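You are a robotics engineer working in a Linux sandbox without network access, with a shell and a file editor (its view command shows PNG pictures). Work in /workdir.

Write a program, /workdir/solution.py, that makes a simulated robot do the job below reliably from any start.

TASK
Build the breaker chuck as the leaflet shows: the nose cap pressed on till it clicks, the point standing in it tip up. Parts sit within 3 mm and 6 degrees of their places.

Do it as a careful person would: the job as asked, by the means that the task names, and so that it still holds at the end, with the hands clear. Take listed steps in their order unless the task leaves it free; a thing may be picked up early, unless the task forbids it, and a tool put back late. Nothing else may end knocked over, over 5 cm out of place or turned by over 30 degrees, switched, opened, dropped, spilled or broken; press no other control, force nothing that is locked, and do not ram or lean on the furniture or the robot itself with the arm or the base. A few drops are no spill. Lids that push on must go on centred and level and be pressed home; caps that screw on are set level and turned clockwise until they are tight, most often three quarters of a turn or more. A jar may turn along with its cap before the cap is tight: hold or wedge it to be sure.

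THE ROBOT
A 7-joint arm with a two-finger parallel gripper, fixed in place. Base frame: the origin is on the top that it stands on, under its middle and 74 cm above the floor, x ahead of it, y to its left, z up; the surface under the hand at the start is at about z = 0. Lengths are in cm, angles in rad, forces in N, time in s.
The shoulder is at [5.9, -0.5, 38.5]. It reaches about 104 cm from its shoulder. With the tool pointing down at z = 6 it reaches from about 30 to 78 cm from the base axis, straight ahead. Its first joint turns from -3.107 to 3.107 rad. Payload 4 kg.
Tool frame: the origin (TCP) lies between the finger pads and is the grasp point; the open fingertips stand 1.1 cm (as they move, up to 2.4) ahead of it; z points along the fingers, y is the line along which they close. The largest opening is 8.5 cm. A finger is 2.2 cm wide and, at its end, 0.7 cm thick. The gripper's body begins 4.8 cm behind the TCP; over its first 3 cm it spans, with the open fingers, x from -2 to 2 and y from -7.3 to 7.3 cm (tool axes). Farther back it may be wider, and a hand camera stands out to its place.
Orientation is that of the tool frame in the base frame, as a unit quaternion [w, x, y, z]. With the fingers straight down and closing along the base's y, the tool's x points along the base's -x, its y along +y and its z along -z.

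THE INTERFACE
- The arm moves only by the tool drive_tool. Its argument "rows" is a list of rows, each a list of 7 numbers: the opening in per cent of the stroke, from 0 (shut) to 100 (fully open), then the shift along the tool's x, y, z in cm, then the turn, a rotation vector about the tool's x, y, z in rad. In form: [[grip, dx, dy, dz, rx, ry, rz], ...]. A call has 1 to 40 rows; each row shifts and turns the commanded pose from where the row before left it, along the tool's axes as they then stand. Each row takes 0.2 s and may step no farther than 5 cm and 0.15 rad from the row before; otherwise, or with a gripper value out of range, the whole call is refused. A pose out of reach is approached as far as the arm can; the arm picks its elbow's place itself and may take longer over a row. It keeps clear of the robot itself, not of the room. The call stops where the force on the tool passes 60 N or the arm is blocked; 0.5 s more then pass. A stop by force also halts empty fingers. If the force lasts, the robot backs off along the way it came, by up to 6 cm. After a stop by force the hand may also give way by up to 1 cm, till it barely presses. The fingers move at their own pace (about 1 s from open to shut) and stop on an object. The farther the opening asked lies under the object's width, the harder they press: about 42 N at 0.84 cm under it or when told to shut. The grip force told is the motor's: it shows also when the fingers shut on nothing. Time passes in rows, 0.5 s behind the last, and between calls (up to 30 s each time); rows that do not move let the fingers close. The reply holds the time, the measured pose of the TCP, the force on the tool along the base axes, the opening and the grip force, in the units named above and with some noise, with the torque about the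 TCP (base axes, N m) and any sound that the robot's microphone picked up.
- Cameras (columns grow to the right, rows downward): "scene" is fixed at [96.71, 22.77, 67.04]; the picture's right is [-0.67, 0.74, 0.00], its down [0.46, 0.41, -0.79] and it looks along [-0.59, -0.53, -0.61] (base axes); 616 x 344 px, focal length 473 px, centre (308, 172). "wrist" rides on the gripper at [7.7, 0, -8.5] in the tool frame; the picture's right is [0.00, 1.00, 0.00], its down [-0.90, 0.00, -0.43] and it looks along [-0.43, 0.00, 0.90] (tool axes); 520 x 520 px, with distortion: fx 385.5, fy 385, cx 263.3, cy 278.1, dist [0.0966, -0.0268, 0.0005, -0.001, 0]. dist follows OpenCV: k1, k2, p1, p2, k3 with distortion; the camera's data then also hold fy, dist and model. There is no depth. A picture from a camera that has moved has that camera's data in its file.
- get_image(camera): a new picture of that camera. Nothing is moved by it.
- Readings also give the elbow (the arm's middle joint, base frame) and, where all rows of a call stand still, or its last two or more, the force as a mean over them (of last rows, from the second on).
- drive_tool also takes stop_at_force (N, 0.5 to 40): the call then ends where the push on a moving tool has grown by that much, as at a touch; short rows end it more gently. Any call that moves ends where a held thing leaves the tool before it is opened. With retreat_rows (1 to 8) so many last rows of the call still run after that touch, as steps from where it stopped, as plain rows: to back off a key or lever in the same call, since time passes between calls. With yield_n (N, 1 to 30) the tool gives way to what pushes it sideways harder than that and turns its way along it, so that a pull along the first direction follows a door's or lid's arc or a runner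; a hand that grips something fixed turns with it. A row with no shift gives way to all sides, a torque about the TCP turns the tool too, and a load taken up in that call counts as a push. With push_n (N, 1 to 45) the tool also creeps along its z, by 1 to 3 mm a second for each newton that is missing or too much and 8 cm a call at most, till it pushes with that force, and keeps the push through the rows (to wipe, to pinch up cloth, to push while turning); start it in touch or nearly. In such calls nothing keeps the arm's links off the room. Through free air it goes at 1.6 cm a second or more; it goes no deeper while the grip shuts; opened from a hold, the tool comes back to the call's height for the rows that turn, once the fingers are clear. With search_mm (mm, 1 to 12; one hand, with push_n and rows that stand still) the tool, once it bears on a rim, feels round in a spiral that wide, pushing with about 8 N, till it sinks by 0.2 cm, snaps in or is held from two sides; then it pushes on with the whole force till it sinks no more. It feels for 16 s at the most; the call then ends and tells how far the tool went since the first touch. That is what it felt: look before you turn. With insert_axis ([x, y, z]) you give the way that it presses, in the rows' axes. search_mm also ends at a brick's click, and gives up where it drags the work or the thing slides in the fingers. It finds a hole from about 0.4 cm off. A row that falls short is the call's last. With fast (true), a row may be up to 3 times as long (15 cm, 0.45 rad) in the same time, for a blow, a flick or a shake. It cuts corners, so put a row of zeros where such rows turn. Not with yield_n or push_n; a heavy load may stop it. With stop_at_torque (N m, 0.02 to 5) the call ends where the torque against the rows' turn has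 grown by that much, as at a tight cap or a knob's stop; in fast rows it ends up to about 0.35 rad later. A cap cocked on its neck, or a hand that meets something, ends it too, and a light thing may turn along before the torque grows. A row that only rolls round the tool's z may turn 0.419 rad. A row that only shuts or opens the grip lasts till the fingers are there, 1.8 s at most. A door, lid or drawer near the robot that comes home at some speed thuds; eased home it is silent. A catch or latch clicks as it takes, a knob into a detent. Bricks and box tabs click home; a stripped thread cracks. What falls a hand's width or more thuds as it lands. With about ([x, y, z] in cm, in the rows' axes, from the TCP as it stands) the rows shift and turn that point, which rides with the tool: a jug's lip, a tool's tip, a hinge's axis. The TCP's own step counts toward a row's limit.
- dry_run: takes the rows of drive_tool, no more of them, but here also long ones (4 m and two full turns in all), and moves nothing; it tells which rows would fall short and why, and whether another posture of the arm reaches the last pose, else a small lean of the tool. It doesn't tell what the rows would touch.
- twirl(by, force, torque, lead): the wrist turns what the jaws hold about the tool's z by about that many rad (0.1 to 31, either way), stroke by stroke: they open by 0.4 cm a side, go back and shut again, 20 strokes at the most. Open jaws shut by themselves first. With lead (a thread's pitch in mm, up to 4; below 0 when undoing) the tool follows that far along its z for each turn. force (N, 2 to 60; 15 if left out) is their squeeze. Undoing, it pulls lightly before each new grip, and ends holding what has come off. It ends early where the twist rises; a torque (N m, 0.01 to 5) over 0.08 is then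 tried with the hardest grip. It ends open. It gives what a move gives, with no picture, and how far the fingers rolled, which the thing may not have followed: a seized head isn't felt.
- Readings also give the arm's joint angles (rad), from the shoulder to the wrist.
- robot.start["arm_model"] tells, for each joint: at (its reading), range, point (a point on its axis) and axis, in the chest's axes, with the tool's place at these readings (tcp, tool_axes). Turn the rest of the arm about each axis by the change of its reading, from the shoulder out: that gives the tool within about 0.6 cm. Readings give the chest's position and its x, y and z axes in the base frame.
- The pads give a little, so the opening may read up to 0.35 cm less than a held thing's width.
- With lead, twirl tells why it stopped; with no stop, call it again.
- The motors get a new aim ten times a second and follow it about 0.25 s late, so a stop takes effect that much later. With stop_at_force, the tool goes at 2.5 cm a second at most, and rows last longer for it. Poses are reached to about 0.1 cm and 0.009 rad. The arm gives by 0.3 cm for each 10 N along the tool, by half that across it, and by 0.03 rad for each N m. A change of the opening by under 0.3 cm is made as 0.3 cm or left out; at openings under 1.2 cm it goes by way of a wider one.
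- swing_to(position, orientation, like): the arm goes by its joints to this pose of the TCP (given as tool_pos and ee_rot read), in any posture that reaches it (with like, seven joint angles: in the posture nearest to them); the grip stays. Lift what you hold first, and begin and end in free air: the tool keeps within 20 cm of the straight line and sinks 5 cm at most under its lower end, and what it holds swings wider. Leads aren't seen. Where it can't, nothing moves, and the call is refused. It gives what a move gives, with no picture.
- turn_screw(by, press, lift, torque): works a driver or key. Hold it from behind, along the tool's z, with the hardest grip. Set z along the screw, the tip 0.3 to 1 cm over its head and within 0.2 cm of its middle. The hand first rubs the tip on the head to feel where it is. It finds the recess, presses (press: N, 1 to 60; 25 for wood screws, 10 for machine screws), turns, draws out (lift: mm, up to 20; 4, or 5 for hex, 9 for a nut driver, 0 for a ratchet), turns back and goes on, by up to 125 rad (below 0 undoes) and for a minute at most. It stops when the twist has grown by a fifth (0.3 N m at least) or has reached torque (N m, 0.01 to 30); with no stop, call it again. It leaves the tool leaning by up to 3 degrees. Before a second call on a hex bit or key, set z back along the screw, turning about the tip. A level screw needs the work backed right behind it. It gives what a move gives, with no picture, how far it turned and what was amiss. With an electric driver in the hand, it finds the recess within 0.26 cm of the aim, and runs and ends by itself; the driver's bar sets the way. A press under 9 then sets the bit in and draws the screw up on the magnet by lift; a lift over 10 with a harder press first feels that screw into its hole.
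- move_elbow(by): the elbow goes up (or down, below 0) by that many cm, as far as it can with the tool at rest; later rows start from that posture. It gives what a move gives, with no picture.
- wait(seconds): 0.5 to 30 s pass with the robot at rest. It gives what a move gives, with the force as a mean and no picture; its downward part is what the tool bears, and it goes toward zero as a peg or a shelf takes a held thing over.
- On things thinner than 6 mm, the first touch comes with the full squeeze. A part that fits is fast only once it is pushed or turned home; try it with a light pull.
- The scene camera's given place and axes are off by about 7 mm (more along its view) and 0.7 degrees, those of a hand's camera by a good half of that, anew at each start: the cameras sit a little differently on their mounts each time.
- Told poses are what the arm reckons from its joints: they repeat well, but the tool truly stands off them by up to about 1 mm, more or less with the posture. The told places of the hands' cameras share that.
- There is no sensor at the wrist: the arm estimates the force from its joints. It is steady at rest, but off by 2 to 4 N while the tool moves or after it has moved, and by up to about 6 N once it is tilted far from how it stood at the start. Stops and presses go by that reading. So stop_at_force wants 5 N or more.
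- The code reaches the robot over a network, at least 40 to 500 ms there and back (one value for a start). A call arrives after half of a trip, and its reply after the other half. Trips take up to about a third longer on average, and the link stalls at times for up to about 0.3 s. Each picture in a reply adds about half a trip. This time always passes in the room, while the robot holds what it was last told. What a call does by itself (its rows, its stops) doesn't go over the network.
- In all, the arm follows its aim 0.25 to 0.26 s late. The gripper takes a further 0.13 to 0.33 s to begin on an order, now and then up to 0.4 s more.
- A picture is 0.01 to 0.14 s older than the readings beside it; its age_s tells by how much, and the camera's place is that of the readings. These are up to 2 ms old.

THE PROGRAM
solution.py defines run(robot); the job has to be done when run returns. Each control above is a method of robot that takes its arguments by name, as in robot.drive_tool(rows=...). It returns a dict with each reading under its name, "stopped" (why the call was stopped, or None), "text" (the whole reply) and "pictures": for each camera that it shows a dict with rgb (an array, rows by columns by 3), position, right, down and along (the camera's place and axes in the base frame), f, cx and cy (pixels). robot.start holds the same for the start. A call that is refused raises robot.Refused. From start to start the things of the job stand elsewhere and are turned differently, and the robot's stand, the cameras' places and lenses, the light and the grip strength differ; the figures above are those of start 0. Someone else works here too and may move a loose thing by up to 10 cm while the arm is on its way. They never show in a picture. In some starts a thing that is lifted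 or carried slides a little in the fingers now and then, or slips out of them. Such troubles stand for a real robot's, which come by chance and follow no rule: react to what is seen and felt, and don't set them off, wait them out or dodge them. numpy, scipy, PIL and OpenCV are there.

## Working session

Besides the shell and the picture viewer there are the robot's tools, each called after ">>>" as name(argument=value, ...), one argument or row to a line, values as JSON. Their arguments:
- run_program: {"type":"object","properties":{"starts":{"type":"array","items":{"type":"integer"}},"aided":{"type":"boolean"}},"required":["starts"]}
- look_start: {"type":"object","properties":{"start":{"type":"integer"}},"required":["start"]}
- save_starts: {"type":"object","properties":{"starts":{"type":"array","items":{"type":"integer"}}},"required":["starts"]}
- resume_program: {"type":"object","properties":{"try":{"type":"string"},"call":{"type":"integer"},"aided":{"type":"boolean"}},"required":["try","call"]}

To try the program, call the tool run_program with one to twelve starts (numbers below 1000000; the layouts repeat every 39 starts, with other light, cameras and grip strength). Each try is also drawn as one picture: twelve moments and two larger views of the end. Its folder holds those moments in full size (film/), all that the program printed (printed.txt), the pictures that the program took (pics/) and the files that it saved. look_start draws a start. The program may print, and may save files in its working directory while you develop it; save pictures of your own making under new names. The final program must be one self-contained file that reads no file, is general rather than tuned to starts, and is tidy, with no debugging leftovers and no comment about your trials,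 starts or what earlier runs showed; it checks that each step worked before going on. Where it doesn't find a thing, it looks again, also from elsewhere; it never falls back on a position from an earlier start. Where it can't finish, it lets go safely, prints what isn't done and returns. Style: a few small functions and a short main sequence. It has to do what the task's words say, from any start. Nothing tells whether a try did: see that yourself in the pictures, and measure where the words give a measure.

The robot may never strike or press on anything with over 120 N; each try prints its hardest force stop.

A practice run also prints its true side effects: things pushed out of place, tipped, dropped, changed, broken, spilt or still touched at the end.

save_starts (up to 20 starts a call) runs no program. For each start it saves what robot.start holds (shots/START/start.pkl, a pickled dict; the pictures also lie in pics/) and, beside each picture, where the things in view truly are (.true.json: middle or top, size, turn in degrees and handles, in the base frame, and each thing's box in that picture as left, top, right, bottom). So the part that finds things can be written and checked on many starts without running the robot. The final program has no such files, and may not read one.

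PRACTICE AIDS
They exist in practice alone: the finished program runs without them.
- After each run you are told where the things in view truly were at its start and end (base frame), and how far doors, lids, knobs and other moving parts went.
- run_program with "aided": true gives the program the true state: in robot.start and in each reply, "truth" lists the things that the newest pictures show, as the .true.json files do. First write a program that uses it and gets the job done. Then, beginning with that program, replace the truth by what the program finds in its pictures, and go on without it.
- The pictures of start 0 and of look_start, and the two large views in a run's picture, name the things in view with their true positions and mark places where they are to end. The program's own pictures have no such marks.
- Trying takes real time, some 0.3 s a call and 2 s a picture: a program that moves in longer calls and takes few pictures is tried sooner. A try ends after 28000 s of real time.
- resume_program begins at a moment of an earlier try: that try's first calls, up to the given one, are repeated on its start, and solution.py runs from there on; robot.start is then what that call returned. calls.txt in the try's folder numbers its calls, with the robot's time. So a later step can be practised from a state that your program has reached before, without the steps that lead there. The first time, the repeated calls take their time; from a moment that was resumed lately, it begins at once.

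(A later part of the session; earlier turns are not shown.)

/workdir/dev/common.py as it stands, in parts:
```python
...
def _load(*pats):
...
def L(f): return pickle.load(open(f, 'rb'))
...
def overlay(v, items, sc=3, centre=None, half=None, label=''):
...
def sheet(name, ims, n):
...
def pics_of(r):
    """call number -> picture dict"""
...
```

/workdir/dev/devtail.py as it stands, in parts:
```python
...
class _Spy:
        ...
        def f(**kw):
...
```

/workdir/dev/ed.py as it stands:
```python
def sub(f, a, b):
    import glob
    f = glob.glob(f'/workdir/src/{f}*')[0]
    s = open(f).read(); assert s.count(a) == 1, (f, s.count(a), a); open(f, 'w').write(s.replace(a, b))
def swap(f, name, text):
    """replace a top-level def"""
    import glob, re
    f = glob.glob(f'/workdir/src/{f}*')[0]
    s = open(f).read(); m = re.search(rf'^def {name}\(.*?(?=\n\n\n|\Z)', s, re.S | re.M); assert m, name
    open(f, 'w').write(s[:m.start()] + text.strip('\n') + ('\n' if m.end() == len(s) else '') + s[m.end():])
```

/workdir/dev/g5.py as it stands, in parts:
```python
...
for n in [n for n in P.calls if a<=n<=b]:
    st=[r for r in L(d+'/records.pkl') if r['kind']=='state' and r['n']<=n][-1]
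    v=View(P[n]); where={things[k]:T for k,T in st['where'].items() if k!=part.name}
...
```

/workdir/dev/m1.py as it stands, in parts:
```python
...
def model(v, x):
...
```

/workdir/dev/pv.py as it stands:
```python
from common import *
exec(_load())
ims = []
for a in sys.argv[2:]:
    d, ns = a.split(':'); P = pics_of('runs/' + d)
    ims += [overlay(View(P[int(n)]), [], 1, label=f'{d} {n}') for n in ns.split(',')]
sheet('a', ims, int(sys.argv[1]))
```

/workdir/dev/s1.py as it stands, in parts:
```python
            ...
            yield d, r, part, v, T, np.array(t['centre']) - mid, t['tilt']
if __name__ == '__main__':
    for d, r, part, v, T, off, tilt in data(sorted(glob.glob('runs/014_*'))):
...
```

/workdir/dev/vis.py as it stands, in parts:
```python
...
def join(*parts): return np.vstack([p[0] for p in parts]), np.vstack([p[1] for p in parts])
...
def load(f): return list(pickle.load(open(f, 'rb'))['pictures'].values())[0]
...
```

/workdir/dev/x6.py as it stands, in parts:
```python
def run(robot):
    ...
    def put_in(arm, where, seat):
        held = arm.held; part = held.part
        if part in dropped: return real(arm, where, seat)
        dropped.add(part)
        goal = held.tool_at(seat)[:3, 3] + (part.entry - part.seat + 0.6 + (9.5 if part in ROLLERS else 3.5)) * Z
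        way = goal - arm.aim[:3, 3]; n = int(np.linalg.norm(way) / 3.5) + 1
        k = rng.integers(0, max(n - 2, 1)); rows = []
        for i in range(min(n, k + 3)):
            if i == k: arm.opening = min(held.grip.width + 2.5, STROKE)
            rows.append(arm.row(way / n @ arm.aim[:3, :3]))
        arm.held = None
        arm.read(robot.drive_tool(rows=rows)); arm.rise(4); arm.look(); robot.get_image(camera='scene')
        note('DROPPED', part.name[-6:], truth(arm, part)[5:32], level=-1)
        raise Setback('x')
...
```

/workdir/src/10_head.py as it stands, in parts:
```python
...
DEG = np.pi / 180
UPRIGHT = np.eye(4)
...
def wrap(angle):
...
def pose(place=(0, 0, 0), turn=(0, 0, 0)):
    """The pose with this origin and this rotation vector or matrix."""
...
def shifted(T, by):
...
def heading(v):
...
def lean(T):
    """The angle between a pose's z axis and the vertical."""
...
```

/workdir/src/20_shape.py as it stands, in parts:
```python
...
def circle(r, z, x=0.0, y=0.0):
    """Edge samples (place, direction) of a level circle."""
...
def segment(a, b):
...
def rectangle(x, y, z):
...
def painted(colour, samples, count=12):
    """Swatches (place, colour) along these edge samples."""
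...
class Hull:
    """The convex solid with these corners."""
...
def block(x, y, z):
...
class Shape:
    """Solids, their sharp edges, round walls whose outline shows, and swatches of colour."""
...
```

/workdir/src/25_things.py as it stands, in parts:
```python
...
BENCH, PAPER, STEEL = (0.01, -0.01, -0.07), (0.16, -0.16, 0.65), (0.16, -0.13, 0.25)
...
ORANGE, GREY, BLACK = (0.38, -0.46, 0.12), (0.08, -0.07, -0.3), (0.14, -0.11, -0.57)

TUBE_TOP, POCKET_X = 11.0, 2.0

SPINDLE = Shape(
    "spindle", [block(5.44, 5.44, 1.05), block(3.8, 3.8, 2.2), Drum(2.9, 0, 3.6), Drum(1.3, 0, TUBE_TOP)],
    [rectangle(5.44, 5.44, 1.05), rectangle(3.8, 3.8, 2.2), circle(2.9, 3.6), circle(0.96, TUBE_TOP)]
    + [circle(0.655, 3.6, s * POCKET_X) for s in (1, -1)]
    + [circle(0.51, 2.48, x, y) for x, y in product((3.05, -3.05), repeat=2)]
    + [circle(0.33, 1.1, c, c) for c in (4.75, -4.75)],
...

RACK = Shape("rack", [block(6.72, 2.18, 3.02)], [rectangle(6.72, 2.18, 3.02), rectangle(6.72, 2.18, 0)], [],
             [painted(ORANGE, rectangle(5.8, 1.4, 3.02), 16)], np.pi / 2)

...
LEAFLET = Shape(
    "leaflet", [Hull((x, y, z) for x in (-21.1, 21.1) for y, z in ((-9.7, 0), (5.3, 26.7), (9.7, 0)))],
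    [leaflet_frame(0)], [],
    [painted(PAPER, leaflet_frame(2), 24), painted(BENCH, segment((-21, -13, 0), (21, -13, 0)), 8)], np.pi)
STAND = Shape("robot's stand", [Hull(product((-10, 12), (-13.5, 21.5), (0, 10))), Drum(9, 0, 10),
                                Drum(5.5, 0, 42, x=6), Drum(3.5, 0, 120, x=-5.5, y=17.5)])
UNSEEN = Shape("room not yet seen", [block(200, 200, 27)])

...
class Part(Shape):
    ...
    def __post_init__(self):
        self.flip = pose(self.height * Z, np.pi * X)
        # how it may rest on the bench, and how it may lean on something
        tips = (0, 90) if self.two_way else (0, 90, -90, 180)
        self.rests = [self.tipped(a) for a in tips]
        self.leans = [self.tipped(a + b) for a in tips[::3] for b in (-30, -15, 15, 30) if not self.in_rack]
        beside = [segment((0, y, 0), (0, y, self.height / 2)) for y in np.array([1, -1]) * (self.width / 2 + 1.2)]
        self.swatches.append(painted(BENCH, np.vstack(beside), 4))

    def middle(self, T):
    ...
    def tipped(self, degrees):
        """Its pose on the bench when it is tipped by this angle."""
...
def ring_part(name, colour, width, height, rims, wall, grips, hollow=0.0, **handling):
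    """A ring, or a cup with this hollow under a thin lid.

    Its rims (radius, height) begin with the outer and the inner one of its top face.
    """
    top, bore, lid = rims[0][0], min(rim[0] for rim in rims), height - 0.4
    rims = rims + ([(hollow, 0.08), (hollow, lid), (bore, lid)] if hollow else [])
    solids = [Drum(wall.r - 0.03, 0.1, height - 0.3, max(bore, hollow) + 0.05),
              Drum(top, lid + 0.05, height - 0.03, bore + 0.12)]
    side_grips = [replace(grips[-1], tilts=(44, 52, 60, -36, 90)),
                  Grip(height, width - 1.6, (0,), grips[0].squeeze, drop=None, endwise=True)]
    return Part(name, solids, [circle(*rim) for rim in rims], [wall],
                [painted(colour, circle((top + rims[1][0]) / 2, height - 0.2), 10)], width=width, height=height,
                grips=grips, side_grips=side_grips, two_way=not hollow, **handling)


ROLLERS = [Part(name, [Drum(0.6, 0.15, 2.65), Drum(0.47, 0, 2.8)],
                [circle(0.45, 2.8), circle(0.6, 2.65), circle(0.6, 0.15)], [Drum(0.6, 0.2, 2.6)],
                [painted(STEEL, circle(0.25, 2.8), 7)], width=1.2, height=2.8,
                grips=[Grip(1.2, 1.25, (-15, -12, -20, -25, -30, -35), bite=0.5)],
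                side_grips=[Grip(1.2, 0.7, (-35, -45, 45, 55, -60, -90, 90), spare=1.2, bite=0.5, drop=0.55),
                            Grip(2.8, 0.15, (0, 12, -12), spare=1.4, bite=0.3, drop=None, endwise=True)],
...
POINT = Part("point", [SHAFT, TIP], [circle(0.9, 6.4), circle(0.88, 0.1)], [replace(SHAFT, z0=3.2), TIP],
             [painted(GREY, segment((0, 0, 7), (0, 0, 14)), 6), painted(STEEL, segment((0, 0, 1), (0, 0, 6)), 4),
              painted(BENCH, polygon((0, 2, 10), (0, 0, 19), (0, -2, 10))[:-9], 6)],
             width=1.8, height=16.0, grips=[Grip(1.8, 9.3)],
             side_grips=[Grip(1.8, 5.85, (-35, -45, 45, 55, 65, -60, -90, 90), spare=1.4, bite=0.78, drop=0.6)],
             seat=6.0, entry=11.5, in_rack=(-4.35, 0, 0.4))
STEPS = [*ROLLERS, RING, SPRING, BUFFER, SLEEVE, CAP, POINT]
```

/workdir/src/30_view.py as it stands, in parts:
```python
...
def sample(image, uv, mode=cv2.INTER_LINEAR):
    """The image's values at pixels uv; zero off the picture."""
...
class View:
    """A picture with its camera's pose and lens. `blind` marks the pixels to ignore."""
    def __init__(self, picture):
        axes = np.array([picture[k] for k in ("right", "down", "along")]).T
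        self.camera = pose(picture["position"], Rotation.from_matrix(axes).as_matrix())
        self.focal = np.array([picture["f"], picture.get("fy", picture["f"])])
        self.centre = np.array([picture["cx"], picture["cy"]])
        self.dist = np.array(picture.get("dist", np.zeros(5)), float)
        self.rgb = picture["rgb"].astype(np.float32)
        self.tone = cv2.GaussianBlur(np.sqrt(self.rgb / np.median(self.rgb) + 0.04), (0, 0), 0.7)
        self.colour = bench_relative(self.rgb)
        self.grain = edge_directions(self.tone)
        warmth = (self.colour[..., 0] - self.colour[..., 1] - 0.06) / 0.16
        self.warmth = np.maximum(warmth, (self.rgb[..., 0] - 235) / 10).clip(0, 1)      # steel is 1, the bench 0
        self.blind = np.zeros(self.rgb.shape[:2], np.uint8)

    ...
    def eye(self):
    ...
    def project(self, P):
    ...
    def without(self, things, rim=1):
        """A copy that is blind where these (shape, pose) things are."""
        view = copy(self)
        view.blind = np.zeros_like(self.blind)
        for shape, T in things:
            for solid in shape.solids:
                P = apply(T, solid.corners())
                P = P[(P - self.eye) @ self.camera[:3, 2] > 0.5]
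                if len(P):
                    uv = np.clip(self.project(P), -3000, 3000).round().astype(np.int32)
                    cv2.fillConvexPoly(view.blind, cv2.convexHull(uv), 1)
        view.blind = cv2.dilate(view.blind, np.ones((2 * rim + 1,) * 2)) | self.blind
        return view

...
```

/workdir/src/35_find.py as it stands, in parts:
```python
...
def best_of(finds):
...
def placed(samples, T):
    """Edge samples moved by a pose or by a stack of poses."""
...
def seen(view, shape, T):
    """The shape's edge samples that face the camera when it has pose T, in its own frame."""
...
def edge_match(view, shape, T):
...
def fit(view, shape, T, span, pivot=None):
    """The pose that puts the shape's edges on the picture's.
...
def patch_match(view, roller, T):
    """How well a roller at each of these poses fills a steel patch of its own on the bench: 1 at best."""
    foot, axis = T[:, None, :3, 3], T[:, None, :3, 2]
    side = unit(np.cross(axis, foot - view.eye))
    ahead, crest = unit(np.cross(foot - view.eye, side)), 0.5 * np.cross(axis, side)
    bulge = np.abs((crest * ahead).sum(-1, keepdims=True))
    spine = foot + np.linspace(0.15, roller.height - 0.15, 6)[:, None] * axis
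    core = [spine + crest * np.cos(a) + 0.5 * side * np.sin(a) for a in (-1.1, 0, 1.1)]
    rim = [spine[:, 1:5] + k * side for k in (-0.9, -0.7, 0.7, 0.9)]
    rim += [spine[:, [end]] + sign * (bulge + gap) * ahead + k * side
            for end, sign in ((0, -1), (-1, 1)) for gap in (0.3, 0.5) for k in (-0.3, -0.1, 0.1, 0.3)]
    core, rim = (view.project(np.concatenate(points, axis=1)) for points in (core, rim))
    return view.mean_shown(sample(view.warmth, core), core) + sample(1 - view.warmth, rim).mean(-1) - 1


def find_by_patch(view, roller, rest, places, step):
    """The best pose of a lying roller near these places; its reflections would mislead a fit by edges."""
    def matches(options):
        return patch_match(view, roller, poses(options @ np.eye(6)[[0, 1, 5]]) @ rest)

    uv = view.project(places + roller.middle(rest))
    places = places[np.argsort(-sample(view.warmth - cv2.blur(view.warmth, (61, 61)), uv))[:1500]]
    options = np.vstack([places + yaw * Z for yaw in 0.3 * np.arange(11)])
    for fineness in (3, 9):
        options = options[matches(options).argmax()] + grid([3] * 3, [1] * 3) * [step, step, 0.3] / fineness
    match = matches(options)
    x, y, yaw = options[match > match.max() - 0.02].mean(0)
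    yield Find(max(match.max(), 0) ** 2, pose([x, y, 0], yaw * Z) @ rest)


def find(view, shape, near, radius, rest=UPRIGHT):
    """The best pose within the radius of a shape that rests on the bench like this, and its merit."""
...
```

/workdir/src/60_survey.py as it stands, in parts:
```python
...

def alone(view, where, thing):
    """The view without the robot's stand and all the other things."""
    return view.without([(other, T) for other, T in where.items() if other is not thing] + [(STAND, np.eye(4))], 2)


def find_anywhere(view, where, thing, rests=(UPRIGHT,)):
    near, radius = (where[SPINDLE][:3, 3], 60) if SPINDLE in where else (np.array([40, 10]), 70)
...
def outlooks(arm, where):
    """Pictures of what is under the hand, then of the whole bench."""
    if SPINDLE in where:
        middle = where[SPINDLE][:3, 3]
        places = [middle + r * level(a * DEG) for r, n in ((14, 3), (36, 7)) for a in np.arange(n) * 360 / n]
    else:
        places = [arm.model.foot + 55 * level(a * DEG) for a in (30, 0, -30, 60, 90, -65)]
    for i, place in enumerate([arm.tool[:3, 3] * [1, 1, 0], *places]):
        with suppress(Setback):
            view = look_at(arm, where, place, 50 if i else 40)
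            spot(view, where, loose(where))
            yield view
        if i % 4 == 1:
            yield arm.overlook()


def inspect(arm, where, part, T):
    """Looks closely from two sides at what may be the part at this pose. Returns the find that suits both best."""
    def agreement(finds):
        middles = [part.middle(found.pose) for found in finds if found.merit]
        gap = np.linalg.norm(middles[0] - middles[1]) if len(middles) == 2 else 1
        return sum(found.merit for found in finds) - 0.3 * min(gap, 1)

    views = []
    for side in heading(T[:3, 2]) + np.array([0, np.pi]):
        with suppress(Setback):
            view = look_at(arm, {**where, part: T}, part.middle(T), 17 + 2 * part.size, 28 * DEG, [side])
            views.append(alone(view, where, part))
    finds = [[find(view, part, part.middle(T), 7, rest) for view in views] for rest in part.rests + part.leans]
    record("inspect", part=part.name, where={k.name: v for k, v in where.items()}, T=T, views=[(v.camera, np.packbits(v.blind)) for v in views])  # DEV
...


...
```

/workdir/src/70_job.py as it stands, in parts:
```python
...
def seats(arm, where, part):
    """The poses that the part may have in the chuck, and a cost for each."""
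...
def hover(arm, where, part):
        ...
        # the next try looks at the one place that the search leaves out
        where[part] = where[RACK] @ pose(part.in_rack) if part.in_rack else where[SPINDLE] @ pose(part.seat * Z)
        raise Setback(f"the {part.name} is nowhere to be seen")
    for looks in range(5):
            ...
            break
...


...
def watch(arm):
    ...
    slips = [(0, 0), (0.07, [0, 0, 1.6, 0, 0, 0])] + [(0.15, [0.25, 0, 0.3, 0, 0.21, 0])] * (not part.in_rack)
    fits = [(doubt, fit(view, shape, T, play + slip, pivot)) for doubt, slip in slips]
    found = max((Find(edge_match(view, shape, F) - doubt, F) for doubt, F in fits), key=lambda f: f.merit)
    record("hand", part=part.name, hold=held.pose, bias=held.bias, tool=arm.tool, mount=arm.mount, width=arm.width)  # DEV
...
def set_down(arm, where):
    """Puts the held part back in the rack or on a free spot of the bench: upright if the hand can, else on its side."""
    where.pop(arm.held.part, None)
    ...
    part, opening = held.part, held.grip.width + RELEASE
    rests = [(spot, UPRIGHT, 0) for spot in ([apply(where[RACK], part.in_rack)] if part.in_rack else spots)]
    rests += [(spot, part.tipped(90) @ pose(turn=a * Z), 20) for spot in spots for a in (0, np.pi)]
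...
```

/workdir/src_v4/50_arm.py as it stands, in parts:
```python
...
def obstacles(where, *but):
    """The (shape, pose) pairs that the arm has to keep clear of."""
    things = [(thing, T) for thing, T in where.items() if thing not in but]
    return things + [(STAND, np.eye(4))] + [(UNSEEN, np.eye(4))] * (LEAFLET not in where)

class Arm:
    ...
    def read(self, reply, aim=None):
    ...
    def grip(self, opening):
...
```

```bash
cd /workdir && cat > dev/lg.sh <<'E'
#!/bin/bash
# lg.sh RUN FROM TO [pattern to drop]
awk -F'[][]' -v a=$2 -v b=$3 '$2>=a && $2<=b' /workdir/runs/$1/log.txt | grep -v "refresh\|${4:-zzzz}" | sed 's/  */ /g' | cut -c1-${W:-200}
E
chmod +x dev/lg.sh; echo == 21 sleeve; dev/lg.sh 023_start21 505 520 travel; echo == 29 sleeve; dev/lg.sh 023_start29 620 635 travel;  echo == 29 roller; dev/lg.sh 023_start29 100 147 "travel\|look"; echo == 12;  dev/lg.sh 023_start12 84 108 "travel\|look"
```

```text
== 21 sleeve
[505] DROPPED sleeve [70.9, 12.3, 2.7] tilt 90 i
[505] look [57.75 30.55 0. ] [30. 25. 1.] 0.1
[508] spot grip sleeve 0.59 [72.86 11.83 2.68] 90.0
[508] look [70.93 12.34 2.68] [165. -5. 1.] 0.28
[512] look [70.93 12.34 2.68] [-15. 5. 1.] 0.16
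[516] inspect grip sleeve [0.47 0.85 0.84 0.34 0.51 0.65 0.82 0.67 0.48 0.66 0.59 0.71] [0.66 0.41] TRUE [70.9, 12.3, 2.7] tilt 90 in 
[516] plan grip sleeve [69.36 12.65 2.68] lean 90.0 cost 1.59 tilt 90.0 yaw -15.29
[519] close grip sleeve 0.39 [69.14 12.7 2.68] 90.0 [0.33 0.31 0.71 0.26]
[519] - the grip sleeve isn't where it was thought to be
[520] look [72.15 11.86 0. ] [15. 25. 1.] 0.12
== 29 sleeve
[620] DROPPED sleeve [49.3, 47.8, 2.7] tilt 90 i
[620] look [54.3 29.57 0. ] [30. 25. 1.] 0.1
[623] spot grip sleeve 0.61 [48.19 49.27 2.68] 90.0
[623] look [49.5 47.76 2.68] [-45. -5. 1.] 0.18
[626] look [49.5 47.76 2.68] [135. -5. 1.] 0.17
[630] inspect grip sleeve [0.31 1.1 1.01 0.43 0.72 0.92 0.79 0.53 0.52 0.55 0.78 0.54] [0.47 0.66] TRUE [49.3, 47.8, 2.7] tilt 90 in 
[630] plan grip sleeve [47.97 49.3 2.68] lean 90.0 cost 1.29 tilt 60.0 yaw -48.33
[634] close grip sleeve 0.36 [48.03 49.5 2.68] 90.0 [0.28 0.41 0.36 0.3 ]
[634] - the grip sleeve isn't where it was thought to be
[635] look [50.45 46.48 0. ] [45. 25. 1.] 0.1
== 29 roller
[100] DROPPED roller [44.1, 32.3, 0.6] tilt 90 i
[103] spot second locking roller 0.82 [43.85 31. 0.6 ] 90.0
[108] inspect second locking roller [0.72 1.68] [0.98 0.73] TRUE [44.1, 32.3, 0.6] tilt 90 in 
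[108] plan second locking roller [43.83 30.87 0.6 ] lean 90.0 cost 26.03 tilt 45.0 yaw -96.73
[111] close second locking roller 0.94 [43.87 30.9 0.6 ] 90.0 [0.41 0.94]
[111] plan second locking roller [43.87 30.9 0.6 ] lean 90.0 cost 25.33 tilt 45.0 yaw -95.93
[115] gripped 1.19 28.4 off [0.06 0. 0.02]
[118] in hand [-0. 0.01 0.12] 0.13 [0.33 0.41] w 1.19 28.7 TRUE [44.1, 32.4, 8.6] tilt 90 in tool [-0.25 -0.05 2.6 ] SLID
[118] set down [65.07 12.63 0.6 ] 90.0 19.91
[126] plan second locking roller [65.07 12.63 0.6 ] lean 90.0 cost 21.09 tilt 35.0 yaw 15.0
[129] close second locking roller 0.84 [65.09 12.72 0.6 ] 90.0 [0.53 0.84]
[129] plan second locking roller [65.09 12.72 0.6 ] lean 90.0 cost 21.0 tilt 35.0 yaw 15.25
[133] gripped 1.15 30.0 off [-0.08 -0.02 -0.04]
[136] in hand [ 0. 0.01 -0.02] 0.06 [0.56 0.53] w 1.15 30.2 TRUE [63.6, 12.3, 8.6] tilt 90 in tool [-0.32 0.01 2.59] 
[136] set down [35.16 30.55 2. ] 0.0 4.12
[141] STOP stopped in row 36: the force on the tool changed by as much as was asked; the commanded pose now lies on the r
[143] plan second locking roller [35.16 30.55 2. ] lean 0.0 cost 3.09 tilt 15.0 yaw 0.0
[146] rack [34.95 30.52 -0. ] 0.74 part 0.15
[146] - the second locking roller isn't where it was thought to be
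== 12
[86] spot second locking roller 0.85 [42.57 30.38 0.6 ] 90.0
[92] inspect second locking roller [0.64 1.83] [0.9 0.98] TRUE [43.8, 31.0, 0.6] tilt 90 in 
[92] plan second locking roller [42.63 30.41 0.6 ] lean 90.0 cost 27.72 tilt 55.0 yaw 26.17
[97] close second locking roller 0.99 [42.43 30.19 0.6 ] 90.0 [0.43 1. ]
[97] plan second locking roller [42.43 30.19 0.6 ] lean 90.0 cost 30.71 tilt 90.0 yaw 116.55
[100] close second locking roller 0.86 [42.75 30.16 0.6 ] 90.0 [0.36 0.86]
[100] plan second locking roller [42.75 30.16 0.6 ] lean 90.0 cost 30.25 tilt 90.0 yaw 117.18
[104] gripped 2.79 29.7 off [ 0.04 -0.14 -0.1 ]
[107] in hand [0.08 0.07 1.23] 0.0 [0.32 0.54] w 2.79 29.2 TRUE [43.8, 31.0, 8.4] tilt 90 in tool [ 0.27 -0.03 2.03] SLID
[107] - there is no room to put the second locking roller down
[108] in hand [-0. -0.03 0. ] -0.0 [0.56 0.55] w 2.79 29.2 TRUE [43.8, 31.0, 8.4] tilt 90 in tool [ 0.27 -0.01 2.03] 
```

```bash
cd /workdir && python dev/pv.py 4 023_start4:223,227 023_start21:714,718,512,516,519 023_start29:118; python - <<'E'
import json
for s in (4,21):
    for t in json.load(open(f'/workdir/shots/{s}/pics/000_scene.true.json')) if 1 else []:
        pass
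E
ls shots/4 shots/4/pics; python -c "
import json
j=json.load(open('/workdir/shots/4/pics/000_scene.true.json'));print([(t['name'],t['centre'],t['size']) for t in (j if isinstance(j,list) else j['things'])])"
```

```text
shots/4:
pics
start.pkl

shots/4/pics:
000_scene.json
000_scene.png
000_scene.true.json
000_wrist.json
000_wrist.png
000_wrist.true.json
[('locking roller', [36.0, 7.3, 3.4], [1.2, 1.2, 2.8]), ('locking roller', [39.4, 4.8, 3.4], [1.2, 1.2, 2.8]), ('locking ring', [77.2, -26.2, 1.1], [6.0, 6.0, 2.1]), ('coil spring', [63.9, -4.3, 1.2], [3.6, 3.6, 2.4]), ('buffer ring', [39.7, -19.9, 0.6], [4.0, 4.0, 1.1]), ('grip sleeve', [54.5, 5.1, 2.0], [5.4, 5.4, 4.0]), ('short breaker point', [32.3, 10.0, 8.4], [1.8, 1.8, 16.0]), ('rubber nose cap', [33.4, -2.8, 0.9], [3.8, 3.8, 1.7]), ('chuck leaflet', [69.2, 16.1, 13.3], [42.0, 19.3, 26.5])]
```

View /workdir/view/a.png

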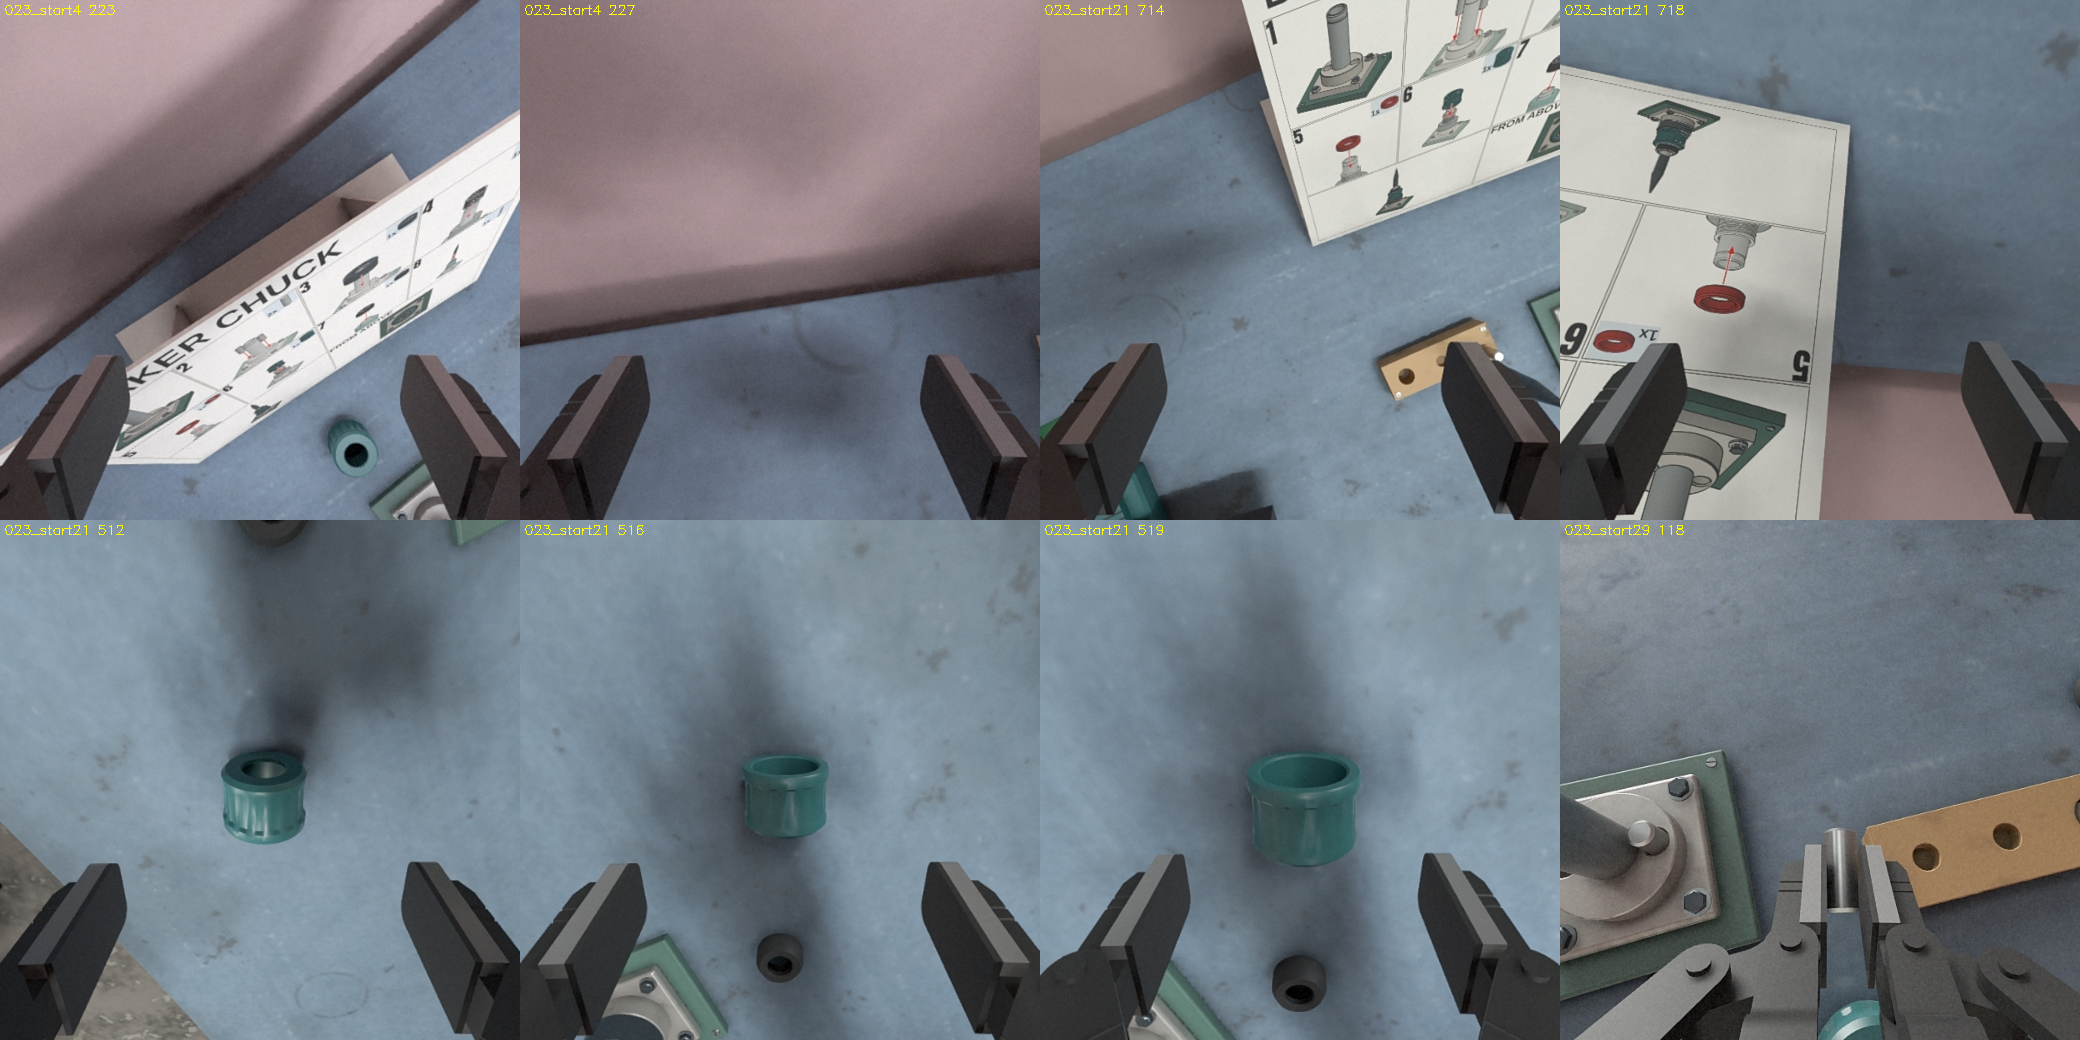

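```bash
cd /workdir && cat > dev/g7.py <<'E'
"""inspection records: g7.py 'runs glob' part [show n]"""
from common import *
exec(_load()); note = record = lambda *a, **k: None
np.set_printoptions(precision=2, suppress=True, linewidth=250)
things = {t.name: t for t in [SPINDLE, RACK, LEAFLET, *STEPS]}
def inspections(pat, key=''):
    for d in sorted(glob.glob('runs/'+pat)):
        P=pics_of(d); done=set()
        for r in L(d+'/records.pkl'):
            if r['kind']!='inspect' or key not in r['part'] or len(r['views'])<2: continue
            part=things[r['part']]; k={'point':'breaker point'}.get(part.name,' '.join(part.name.split()[-2:]))
            ts=[t for t in r['truth'] if k in t['name'] and np.linalg.norm((t['centre']-part.middle(r['T']))[:2])<5]
            if not ts or (part.name,tuple(ts[0]['centre'])) in done: continue
            done.add((part.name,tuple(ts[0]['centre'])))
            ns=[n for n in P.calls if n<=r['n']][-2:]; views=[]
            for n,(cam,blind) in zip(ns,r['views']):
                v=View(P[n]); v.camera=cam; v.blind=np.unpackbits(blind).reshape(v.blind.shape); views.append(v)
            yield f"{d[9:]} {r['n']}",part,ts[0],r,views
if __name__=='__main__':
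    ims=[]
    for lab,part,t,r,views in inspections(sys.argv[1],sys.argv[2]):
        F=[[find(v,part,part.middle(r['T']),7,rest) for v in views] for rest in part.rests]
        print(lab,part.name[-6:],t['centre'],t['tilt'],t['yaw'],' | '.join(' '.join(f"{f.merit:.2f}(e{edge_match(v,part,f.pose):.2f})" if f.merit else '-' for f,v in zip(p,views)) for p in F))
        if lab.split()[-1] in sys.argv:
            ims+=[overlay(v,[placed(seen(v,part,f.pose),f.pose)],3,t['centre'],190,lab+f' {f.merit:.2f}') for p in F[1:3] for f,v in zip(p,views)]
    if ims: sheet('a',ims,4)
E
python dev/g7.py '023_*' sleeve 516 630
```

```text
start16 391 sleeve [62.7, 34.0, 2.0] 180 17.0 0.45(e0.41) 0.49(e0.41) | 0.42(e0.26) 0.45(e0.26) | 0.41(e0.25) 0.49(e0.30) | 0.66(e0.71) 0.80(e0.76)
start21 516 sleeve [70.9, 12.3, 2.7] 90 75.0 0.41(e0.23) 0.36(e0.16) | 0.66(e0.62) 0.41(e0.21) | 0.39(e0.20) 0.75(e0.70) | 0.34(e0.21) 0.30(e0.11)
start29 630 sleeve [49.3, 47.8, 2.7] 90 -138.0 0.38(e0.20) 0.23(e0.19) | 0.47(e0.70) 0.66(e0.62) | 0.56(e0.41) 0.48(e0.34) | 0.32(e0.25) 0.35(e0.20)
start4 700 sleeve [58.9, 9.8, 3.2] 35 143.0 0.39(e0.26) 0.28(e0.18) | 0.38(e0.19) 0.48(e0.32) | 0.34(e0.38) 0.50(e0.31) | 0.37(e0.20) 0.35(e0.20)
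start7 527 sleeve [26.3, 36.9, 2.7] 90 -3.0 0.42(e0.27) 0.37(e0.20) | 0.71(e0.64) 0.77(e0.71) | 0.72(e0.66) 0.77(e0.71) | 0.36(e0.24) 0.32(e0.23)
```

View /workdir/view/a.png

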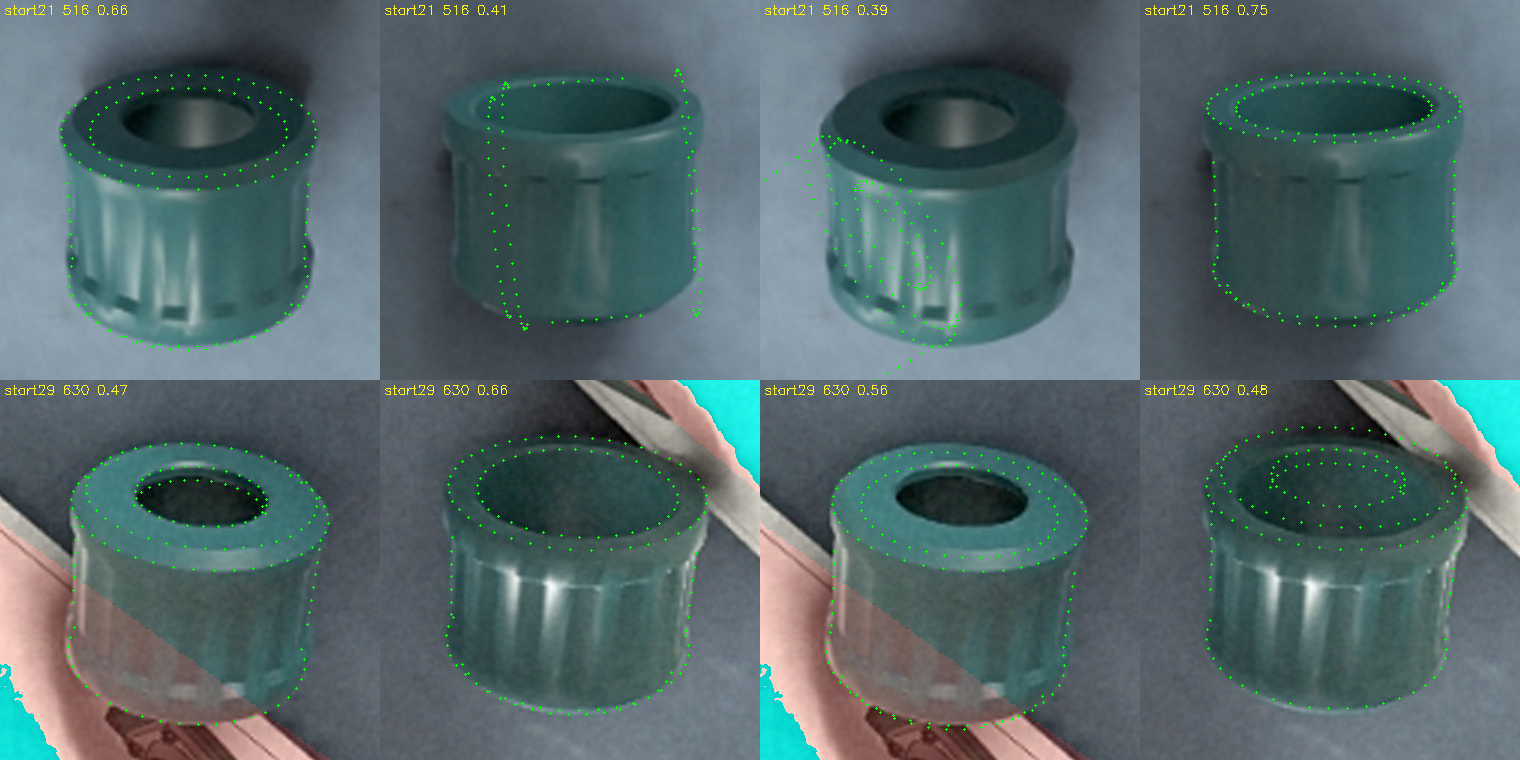

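```bash
cd /workdir && cat > dev/g8.py <<'E'
from common import *
exec(_load()); note = record = lambda *a, **k: None
ims=[]
for d,a,b,c in (('023_start4',82,175,(36,6.9,3.6)),('023_start7',107,235,(54.5,39.7,4.4)),('023_start21',85,240,(40.8,30.4,4.4)),('023_start29',142,260,(32.6,28.8,3.6)),('023_start21',631,760,(39.3,29.7,6))):
    P=pics_of('runs/'+d); got=[]
    for n in P.calls:
        if a<=n<=b and 'wrist' in P[n]['file']:
            p=P[n]; q=(np.array(c)-p['position'])@np.array([p['right'],p['down'],p['along']]).T
            if abs(q[0]/q[2])<.45 and -.55<q[1]/q[2]<.12 and q[2]>0: got.append((q[2],n))
    got.sort()
    for _,n in [got[0],got[len(got)//2]]: ims.append(overlay(View(P[n]),[],2,c,150,f'{d[4:]} {n}'))
sheet('a',ims,5)
E
python dev/g8.py
```

```text
(no output)
```

View /workdir/view/a.png

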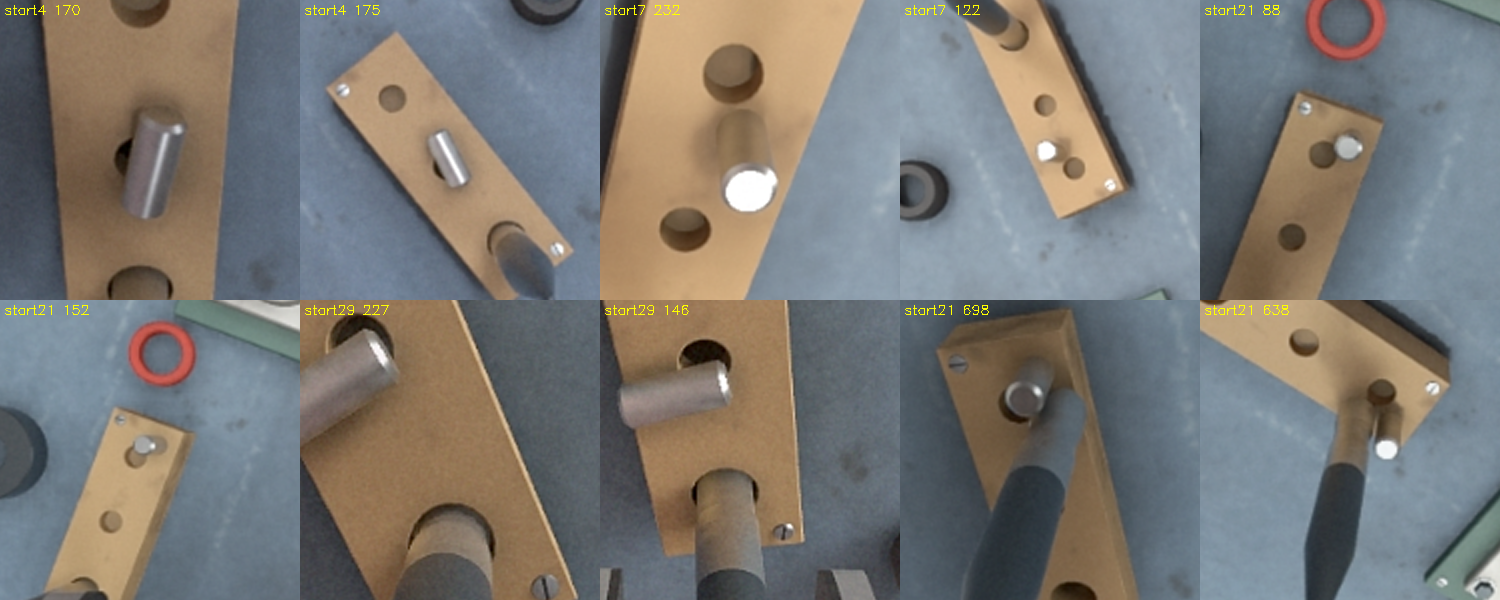

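```bash
cd /workdir && python - <<'E'
exec(open('/workdir/dev/ed.py').read())
sub('25','TUBE_TOP, POCKET_X = 11.0, 2.0','TUBE_TOP, POCKET_X, RACK_TOP = 11.0, 2.0, 3.02')
sub('25','''RACK = Shape("rack", [block(6.72, 2.18, 3.02)], [rectangle(6.72, 2.18, 3.02), rectangle(6.72, 2.18, 0)], [],
             [painted(ORANGE, rectangle(5.8, 1.4, 3.02), 16)], np.pi / 2)''','''RACK = Shape("rack", [block(6.72, 2.18, RACK_TOP)], [rectangle(6.72, 2.18, z) for z in (RACK_TOP, 0)], [],
             [painted(ORANGE, rectangle(5.8, 1.4, RACK_TOP), 16)], np.pi / 2)''')
sub('25','''UNSEEN = Shape(''','''WALL = Shape("where the wall behind the leaflet may be", [
    Hull((side * x, y, z) for x, y in ((0, 10), (20, 10), (90, -5), (90, 40), (0, 40)) for z in (0, 150))
    for side in (1, -1)])
UNSEEN = Shape(''')
sub('25','''        # how it may rest on the bench, and how it may lean on something
        tips = (0, 90) if self.two_way else (0, 90, -90, 180)
        self.rests = [self.tipped(a) for a in tips]
        self.leans = [self.tipped(a + b) for a in tips[::3] for b in (-30, -15, 15, 30) if not self.in_rack]
        beside = [segment((0, y, 0), (0, y, self.height / 2)) for y in np.array([1, -1]) * (self.width / 2 + 1.2)]
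        self.swatches.append(painted(BENCH, np.vstack(beside), 4))
''','''        # how it may rest on the bench, and how else it may come to rest: on or in the rack, or leaning
        tips = (0, 90) if self.two_way else (0, 90, -90, 180)
        self.rests = [self.tipped(a) for a in tips]
        if self.in_rack:
            self.odd_rests = [shifted(rest, RACK_TOP * Z) for rest in self.rests] + [pose(self.in_rack * Z)]
        else:
            self.odd_rests = [self.tipped(a + b) for a in tips[::3] for b in (-30, -15, 15, 30)]
''')
sub('25','''    return Part(name, solids, [circle(*rim) for rim in rims], [wall],
                [painted(colour, circle((top + rims[1][0]) / 2, height - 0.2), 10)], width=width, height=height,
''','''    beside = [segment((0, y, 0), (0, y, height / 2)) for y in (width / 2 + 1.2, -width / 2 - 1.2)]
    swatches = [painted(colour, circle((top + rims[1][0]) / 2, height - 0.2), 10), painted(BENCH, np.vstack(beside), 4)]
    return Part(name, solids, [circle(*rim) for rim in rims], [wall], swatches, width=width, height=height,
''')
sub('30','''        warmth = (self.colour[..., 0] - self.colour[..., 1] - 0.06) / 0.16
        self.warmth = np.maximum(warmth, (self.rgb[..., 0] - 235) / 10).clip(0, 1)      # steel is 1, the bench 0
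''','''        warmth = self.colour[..., 0] - self.colour[..., 1]
        warm = np.maximum((warmth - 0.06) / 0.16, (self.rgb[..., 0] - 235) / 10)
        self.steel = np.minimum(warm, (0.65 - warmth) / 0.2).clip(0, 1)     # 0 on the bench and on the rack
''')
sub('30','''                    uv = np.clip(self.project(P), -3000, 3000).round().astype(np.int32)
                    cv2.fillConvexPoly(view.blind, cv2.convexHull(uv), 1)''','''                    uv = self.project(P)
                    uv /= np.maximum(np.abs(uv).max(1, keepdims=True) / 9000, 1)
                    cv2.fillConvexPoly(view.blind, cv2.convexHull(uv.round().astype(np.int32)), 1)''')
sub('35','sample(view.warmth, core), core) + sample(1 - view.warmth, rim)','sample(view.steel, core), core) + sample(1 - view.steel, rim)')
sub('35','view.warmth - cv2.blur(view.warmth,','view.steel - cv2.blur(view.steel,')
sub('35','fills a steel patch of its own on the bench','fills a steel patch of its own')
sub('50','''    things = [(thing, T) for thing, T in where.items() if thing not in but]
    return things + [(STAND, np.eye(4))] + [(UNSEEN, np.eye(4))] * (LEAFLET not in where)''','''    things = [(thing, T) for thing, T in where.items() if thing not in but] + [(STAND, UPRIGHT)]
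    return things + [(WALL, where[LEAFLET]) if LEAFLET in where else (UNSEEN, UPRIGHT)]''')
swap('60','alone','''
def alone(view, where, thing):
    """The view without all the other things, but for the rack if the thing may be on it."""
    but = [thing, RACK] if thing in (*ROLLERS, POINT) else [thing]
    return view.without([(other, T) for other, T in obstacles(where, *but) if other is not UNSEEN], 2)
''')
sub('60','((14, 3), (36, 7))','((14, 3), (28, 6))')
sub('60','arm.model.foot + 55 * level','arm.model.foot + 45 * level')
sub('60','part.rests + part.leans','part.rests + part.odd_rests')
sub('70','''        where[part] = where[RACK] @ pose(part.in_rack) if part.in_rack else where[SPINDLE] @ pose(part.seat * Z)
''','''        where[part] = seats(arm, where, part)[0][0]
''')
sub('70','''Puts the held part back in the rack or on a free spot of the bench: upright if the hand can, else on its side.''','''Puts the held part on a free spot: upright if the hand can (the point in its rack), else on its side.''')
sub('70','if part.in_rack else spots)]','if part is POINT else spots)]')
sub('70','''    fits = [(doubt, fit(view, shape, T, play + slip, pivot)) for doubt, slip in slips]
''','''    fits = [(doubt, fit(view, shape, T, play + slip, pivot)) for doubt, slip in slips[:1 if grip.endwise else 3]]
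''')
E
sed -i 's/t.leans/t.odd_rests/' dev/g6.py; sed -i 's/held.grip.width + 2.5, STROKE/held.grip.width + held.grip.spare, STROKE/' dev/x6.py
cat > dev/g9.py <<'E'
"""reliability of find on the true rest, and of the choice, in recorded inspections"""
from g7 import *
import g7
rows=[]
for lab,part,t,r,views in inspections(sys.argv[1],sys.argv[2] if len(sys.argv)>2 else ''):
    rests=part.rests+part.odd_rests
    F=[[g7.find(v,part,part.middle(r['T']),7,rest) for v in views] for rest in rests]
    def right(f):
        if not f.merit: return False
        d=np.linalg.norm(part.middle(f.pose)-t['centre']); a=lean(f.pose)/DEG; tilt=t['tilt']
        ok=abs(a-tilt)<9 or part.two_way and abs(180-a-tilt)<9
        if abs(tilt-90)<10:
            dy=abs(wrap((heading(f.pose[:3,2])-(t['yaw']+90)*DEG)*(1+part.two_way)))/(1+part.two_way)
            ok=ok and dy<.2
        return ok and d<.6
    best=g7.best_of(max(F,key=lambda p:agreement(part,p))) if 'agreement' in globals() else None
    hits=[any(right(p[i]) for p in F) for i in (0,1)]
    tm=[max([p[i].merit for p in F if right(p[i])]+[0]) for i in (0,1)]; fm=[max([p[i].merit for p in F if not right(p[i])]+[0]) for i in (0,1)]
    te=[max([edge_match(views[i],part,p[i].pose) for p in F if right(p[i])]+[0]) for i in (0,1)]; fe=[max([edge_match(views[i],part,p[i].pose) for p in F if p[i].merit and not right(p[i])]+[0]) for i in (0,1)]
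    print(f"{lab:13}",part.name[-6:],f"{t['tilt']:3} z{t['centre'][2]}",'merit',np.array(tm),np.array(fm),'edge',np.array(te),np.array(fe),flush=True)
E
time python dev/g9.py '023_*'
```

```text
start12 41    roller  90 z0.6 merit [0.94 0.99] [0.43 0.54] edge [0.25 0.65] [0.36 0.39]
start12 92    roller  90 z0.6 merit [0.9  0.98] [0.47 0.54] edge [0.3  0.44] [0.3  0.33]
start16 42    roller  90 z0.6 merit [0.9  0.92] [0.48 0.5 ] edge [0.42 0.45] [0.31 0.28]
start16 110   roller  90 z0.6 merit [0.86 0.9 ] [0.46 0.47] edge [0.27 0.53] [0.32 0.28]
start16 182   g ring  11 z1.6 merit [0.73 0.72] [0.69 0.67] edge [0.64 0.64] [0.56 0.51]
start16 241   spring  90 z1.8 merit [0.66 0.61] [0.49 0.46] edge [0.65 0.71] [0.4  0.52]
start16 391   sleeve 180 z2.0 merit [0.66 0.8 ] [0.55 0.62] edge [0.71 0.76] [0.54 0.51]
start16 485   se cap 180 z0.9 merit [0.78 0.67] [0.66 0.65] edge [0.76 0.65] [0.61 0.57]
start16 521   se cap  90 z1.9 merit [0.44 0.65] [0.59 0.48] edge [0.59 0.73] [0.4  0.47]
start16 608   point  90 z0.9 merit [0.   0.72] [0.6  0.65] edge [0.   0.75] [0.58 0.72]
start21 43    roller  90 z0.6 merit [0.92 0.99] [0.52 0.51] edge [0.42 0.43] [0.33 0.26]
start21 330   g ring   0 z1.1 merit [0.8  0.64] [0.62 0.57] edge [0.76 0.78] [0.45 0.61]
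start21 373   spring   0 z1.2 merit [0.68 0.79] [0.66 0.68] edge [0.8  0.73] [0.68 0.6 ]
start21 397   spring  90 z1.8 merit [0.66 0.55] [0.51 0.53] edge [0.68 0.7 ] [0.4  0.47]
start21 451   r ring 180 z0.6 merit [0.95 0.71] [0.87 0.67] edge [0.91 0.75] [0.8  0.63]
start21 516   sleeve  90 z2.7 merit [0.   0.75] [0.66 0.43] edge [0.  0.7] [0.62 0.25]
start21 588   se cap   0 z0.9 merit [0.86 0.78] [0.79 0.73] edge [0.79 0.67] [0.69 0.55]
start21 641   point   0 z11.0 merit [0.   0.52] [0.45 0.35] edge [0.   0.71] [0.46 0.2 ]
start29 41    roller  90 z0.6 merit [0.88 0.86] [0.58 0.53] edge [0.56 0.62] [0.44 0.43]
start29 108   roller  90 z0.6 merit [0.9  0.64] [0.51 0.54] edge [0.28 0.45] [0.39 0.41]
start29 480   g ring   0 z1.1 merit [0.64 0.78] [0.54 0.62] edge [0.62 0.78] [0.43 0.53]
start29 529   spring   0 z1.2 merit [0.88 0.87] [0.76 0.74] edge [0.87 0.82] [0.66 0.63]
start29 579   r ring   0 z0.6 merit [0.86 0.73] [0.86 0.74] edge [0.89 0.88] [0.83 0.72]
start29 630   sleeve  90 z2.7 merit [0.47 0.66] [0.56 0.55] edge [0.7  0.62] [0.41 0.34]
start29 708   se cap   0 z0.9 merit [0.77 0.77] [0.75 0.72] edge [0.7  0.72] [0.6  0.57]
start29 789   point   0 z11.0 merit [0.   0.68] [0.38 0.58] edge [0.  0.8] [0.56 0.56]
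start29 887   point  90 z0.9 merit [0.   0.42] [0.79 0.7 ] edge [0.  0.5] [0.71 0.63]
start4 41     roller  90 z0.6 merit [0.74 0.9 ] [0.49 0.5 ] edge [0.28 0.46] [0.26 0.34]
start4 156    roller   0 z3.8 merit [0 0] [0.19 0.23] edge [0 0] [0.11 0.17]
start4 433    g ring   0 z1.1 merit [0.64 0.63] [0.63 0.54] edge [0.75 0.73] [0.66 0.5 ]
start4 484    spring   0 z1.2 merit [0.83 0.69] [0.75 0.71] edge [0.77 0.88] [0.63 0.74]
start4 648    r ring   0 z0.6 merit [0.9  0.81] [0.82 0.78] edge [0.85 0.86] [0.75 0.71]
start4 700    sleeve  35 z3.2 merit [0.6  0.43] [0.49 0.58] edge [0.61 0.61] [0.38 0.37]
start4 851    se cap  90 z1.9 merit [0.54 0.64] [0.78 0.57] edge [0.4  0.47] [0.71 0.65]
start7 45     roller  90 z0.6 merit [0.93 0.99] [0.52 0.43] edge [0.5  0.52] [0.34 0.21]
start7 257    roller   0 z4.4 merit [0 0] [0.24 0.38] edge [0 0] [0.18 0.36]
start7 372    g ring  11 z1.6 merit [0.56 0.69] [0.59 0.6 ] edge [0.71 0.55] [0.78 0.45]
start7 424    spring   0 z1.2 merit [0.7  0.74] [0.73 0.7 ] edge [0.79 0.84] [0.68 0.71]
start7 474    r ring   0 z0.6 merit [0.95 0.81] [0.88 0.75] edge [0.91 0.8 ] [0.8  0.71]
start7 527    sleeve  90 z2.7 merit [0.72 0.  ] [0.55 0.77] edge [0.66 0.  ] [0.43 0.71]
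start7 585    se cap   0 z0.9 merit [0.83 0.87] [0.76 0.79] edge [0.7  0.78] [0.59 0.65]
start7 638    point  90 z0.9 merit [0.45 0.  ] [0.8  0.71] edge [0.43 0.  ] [0.79 0.59]
real	2m26.835s
user	2m25.892s
sys	0m0.788s
```

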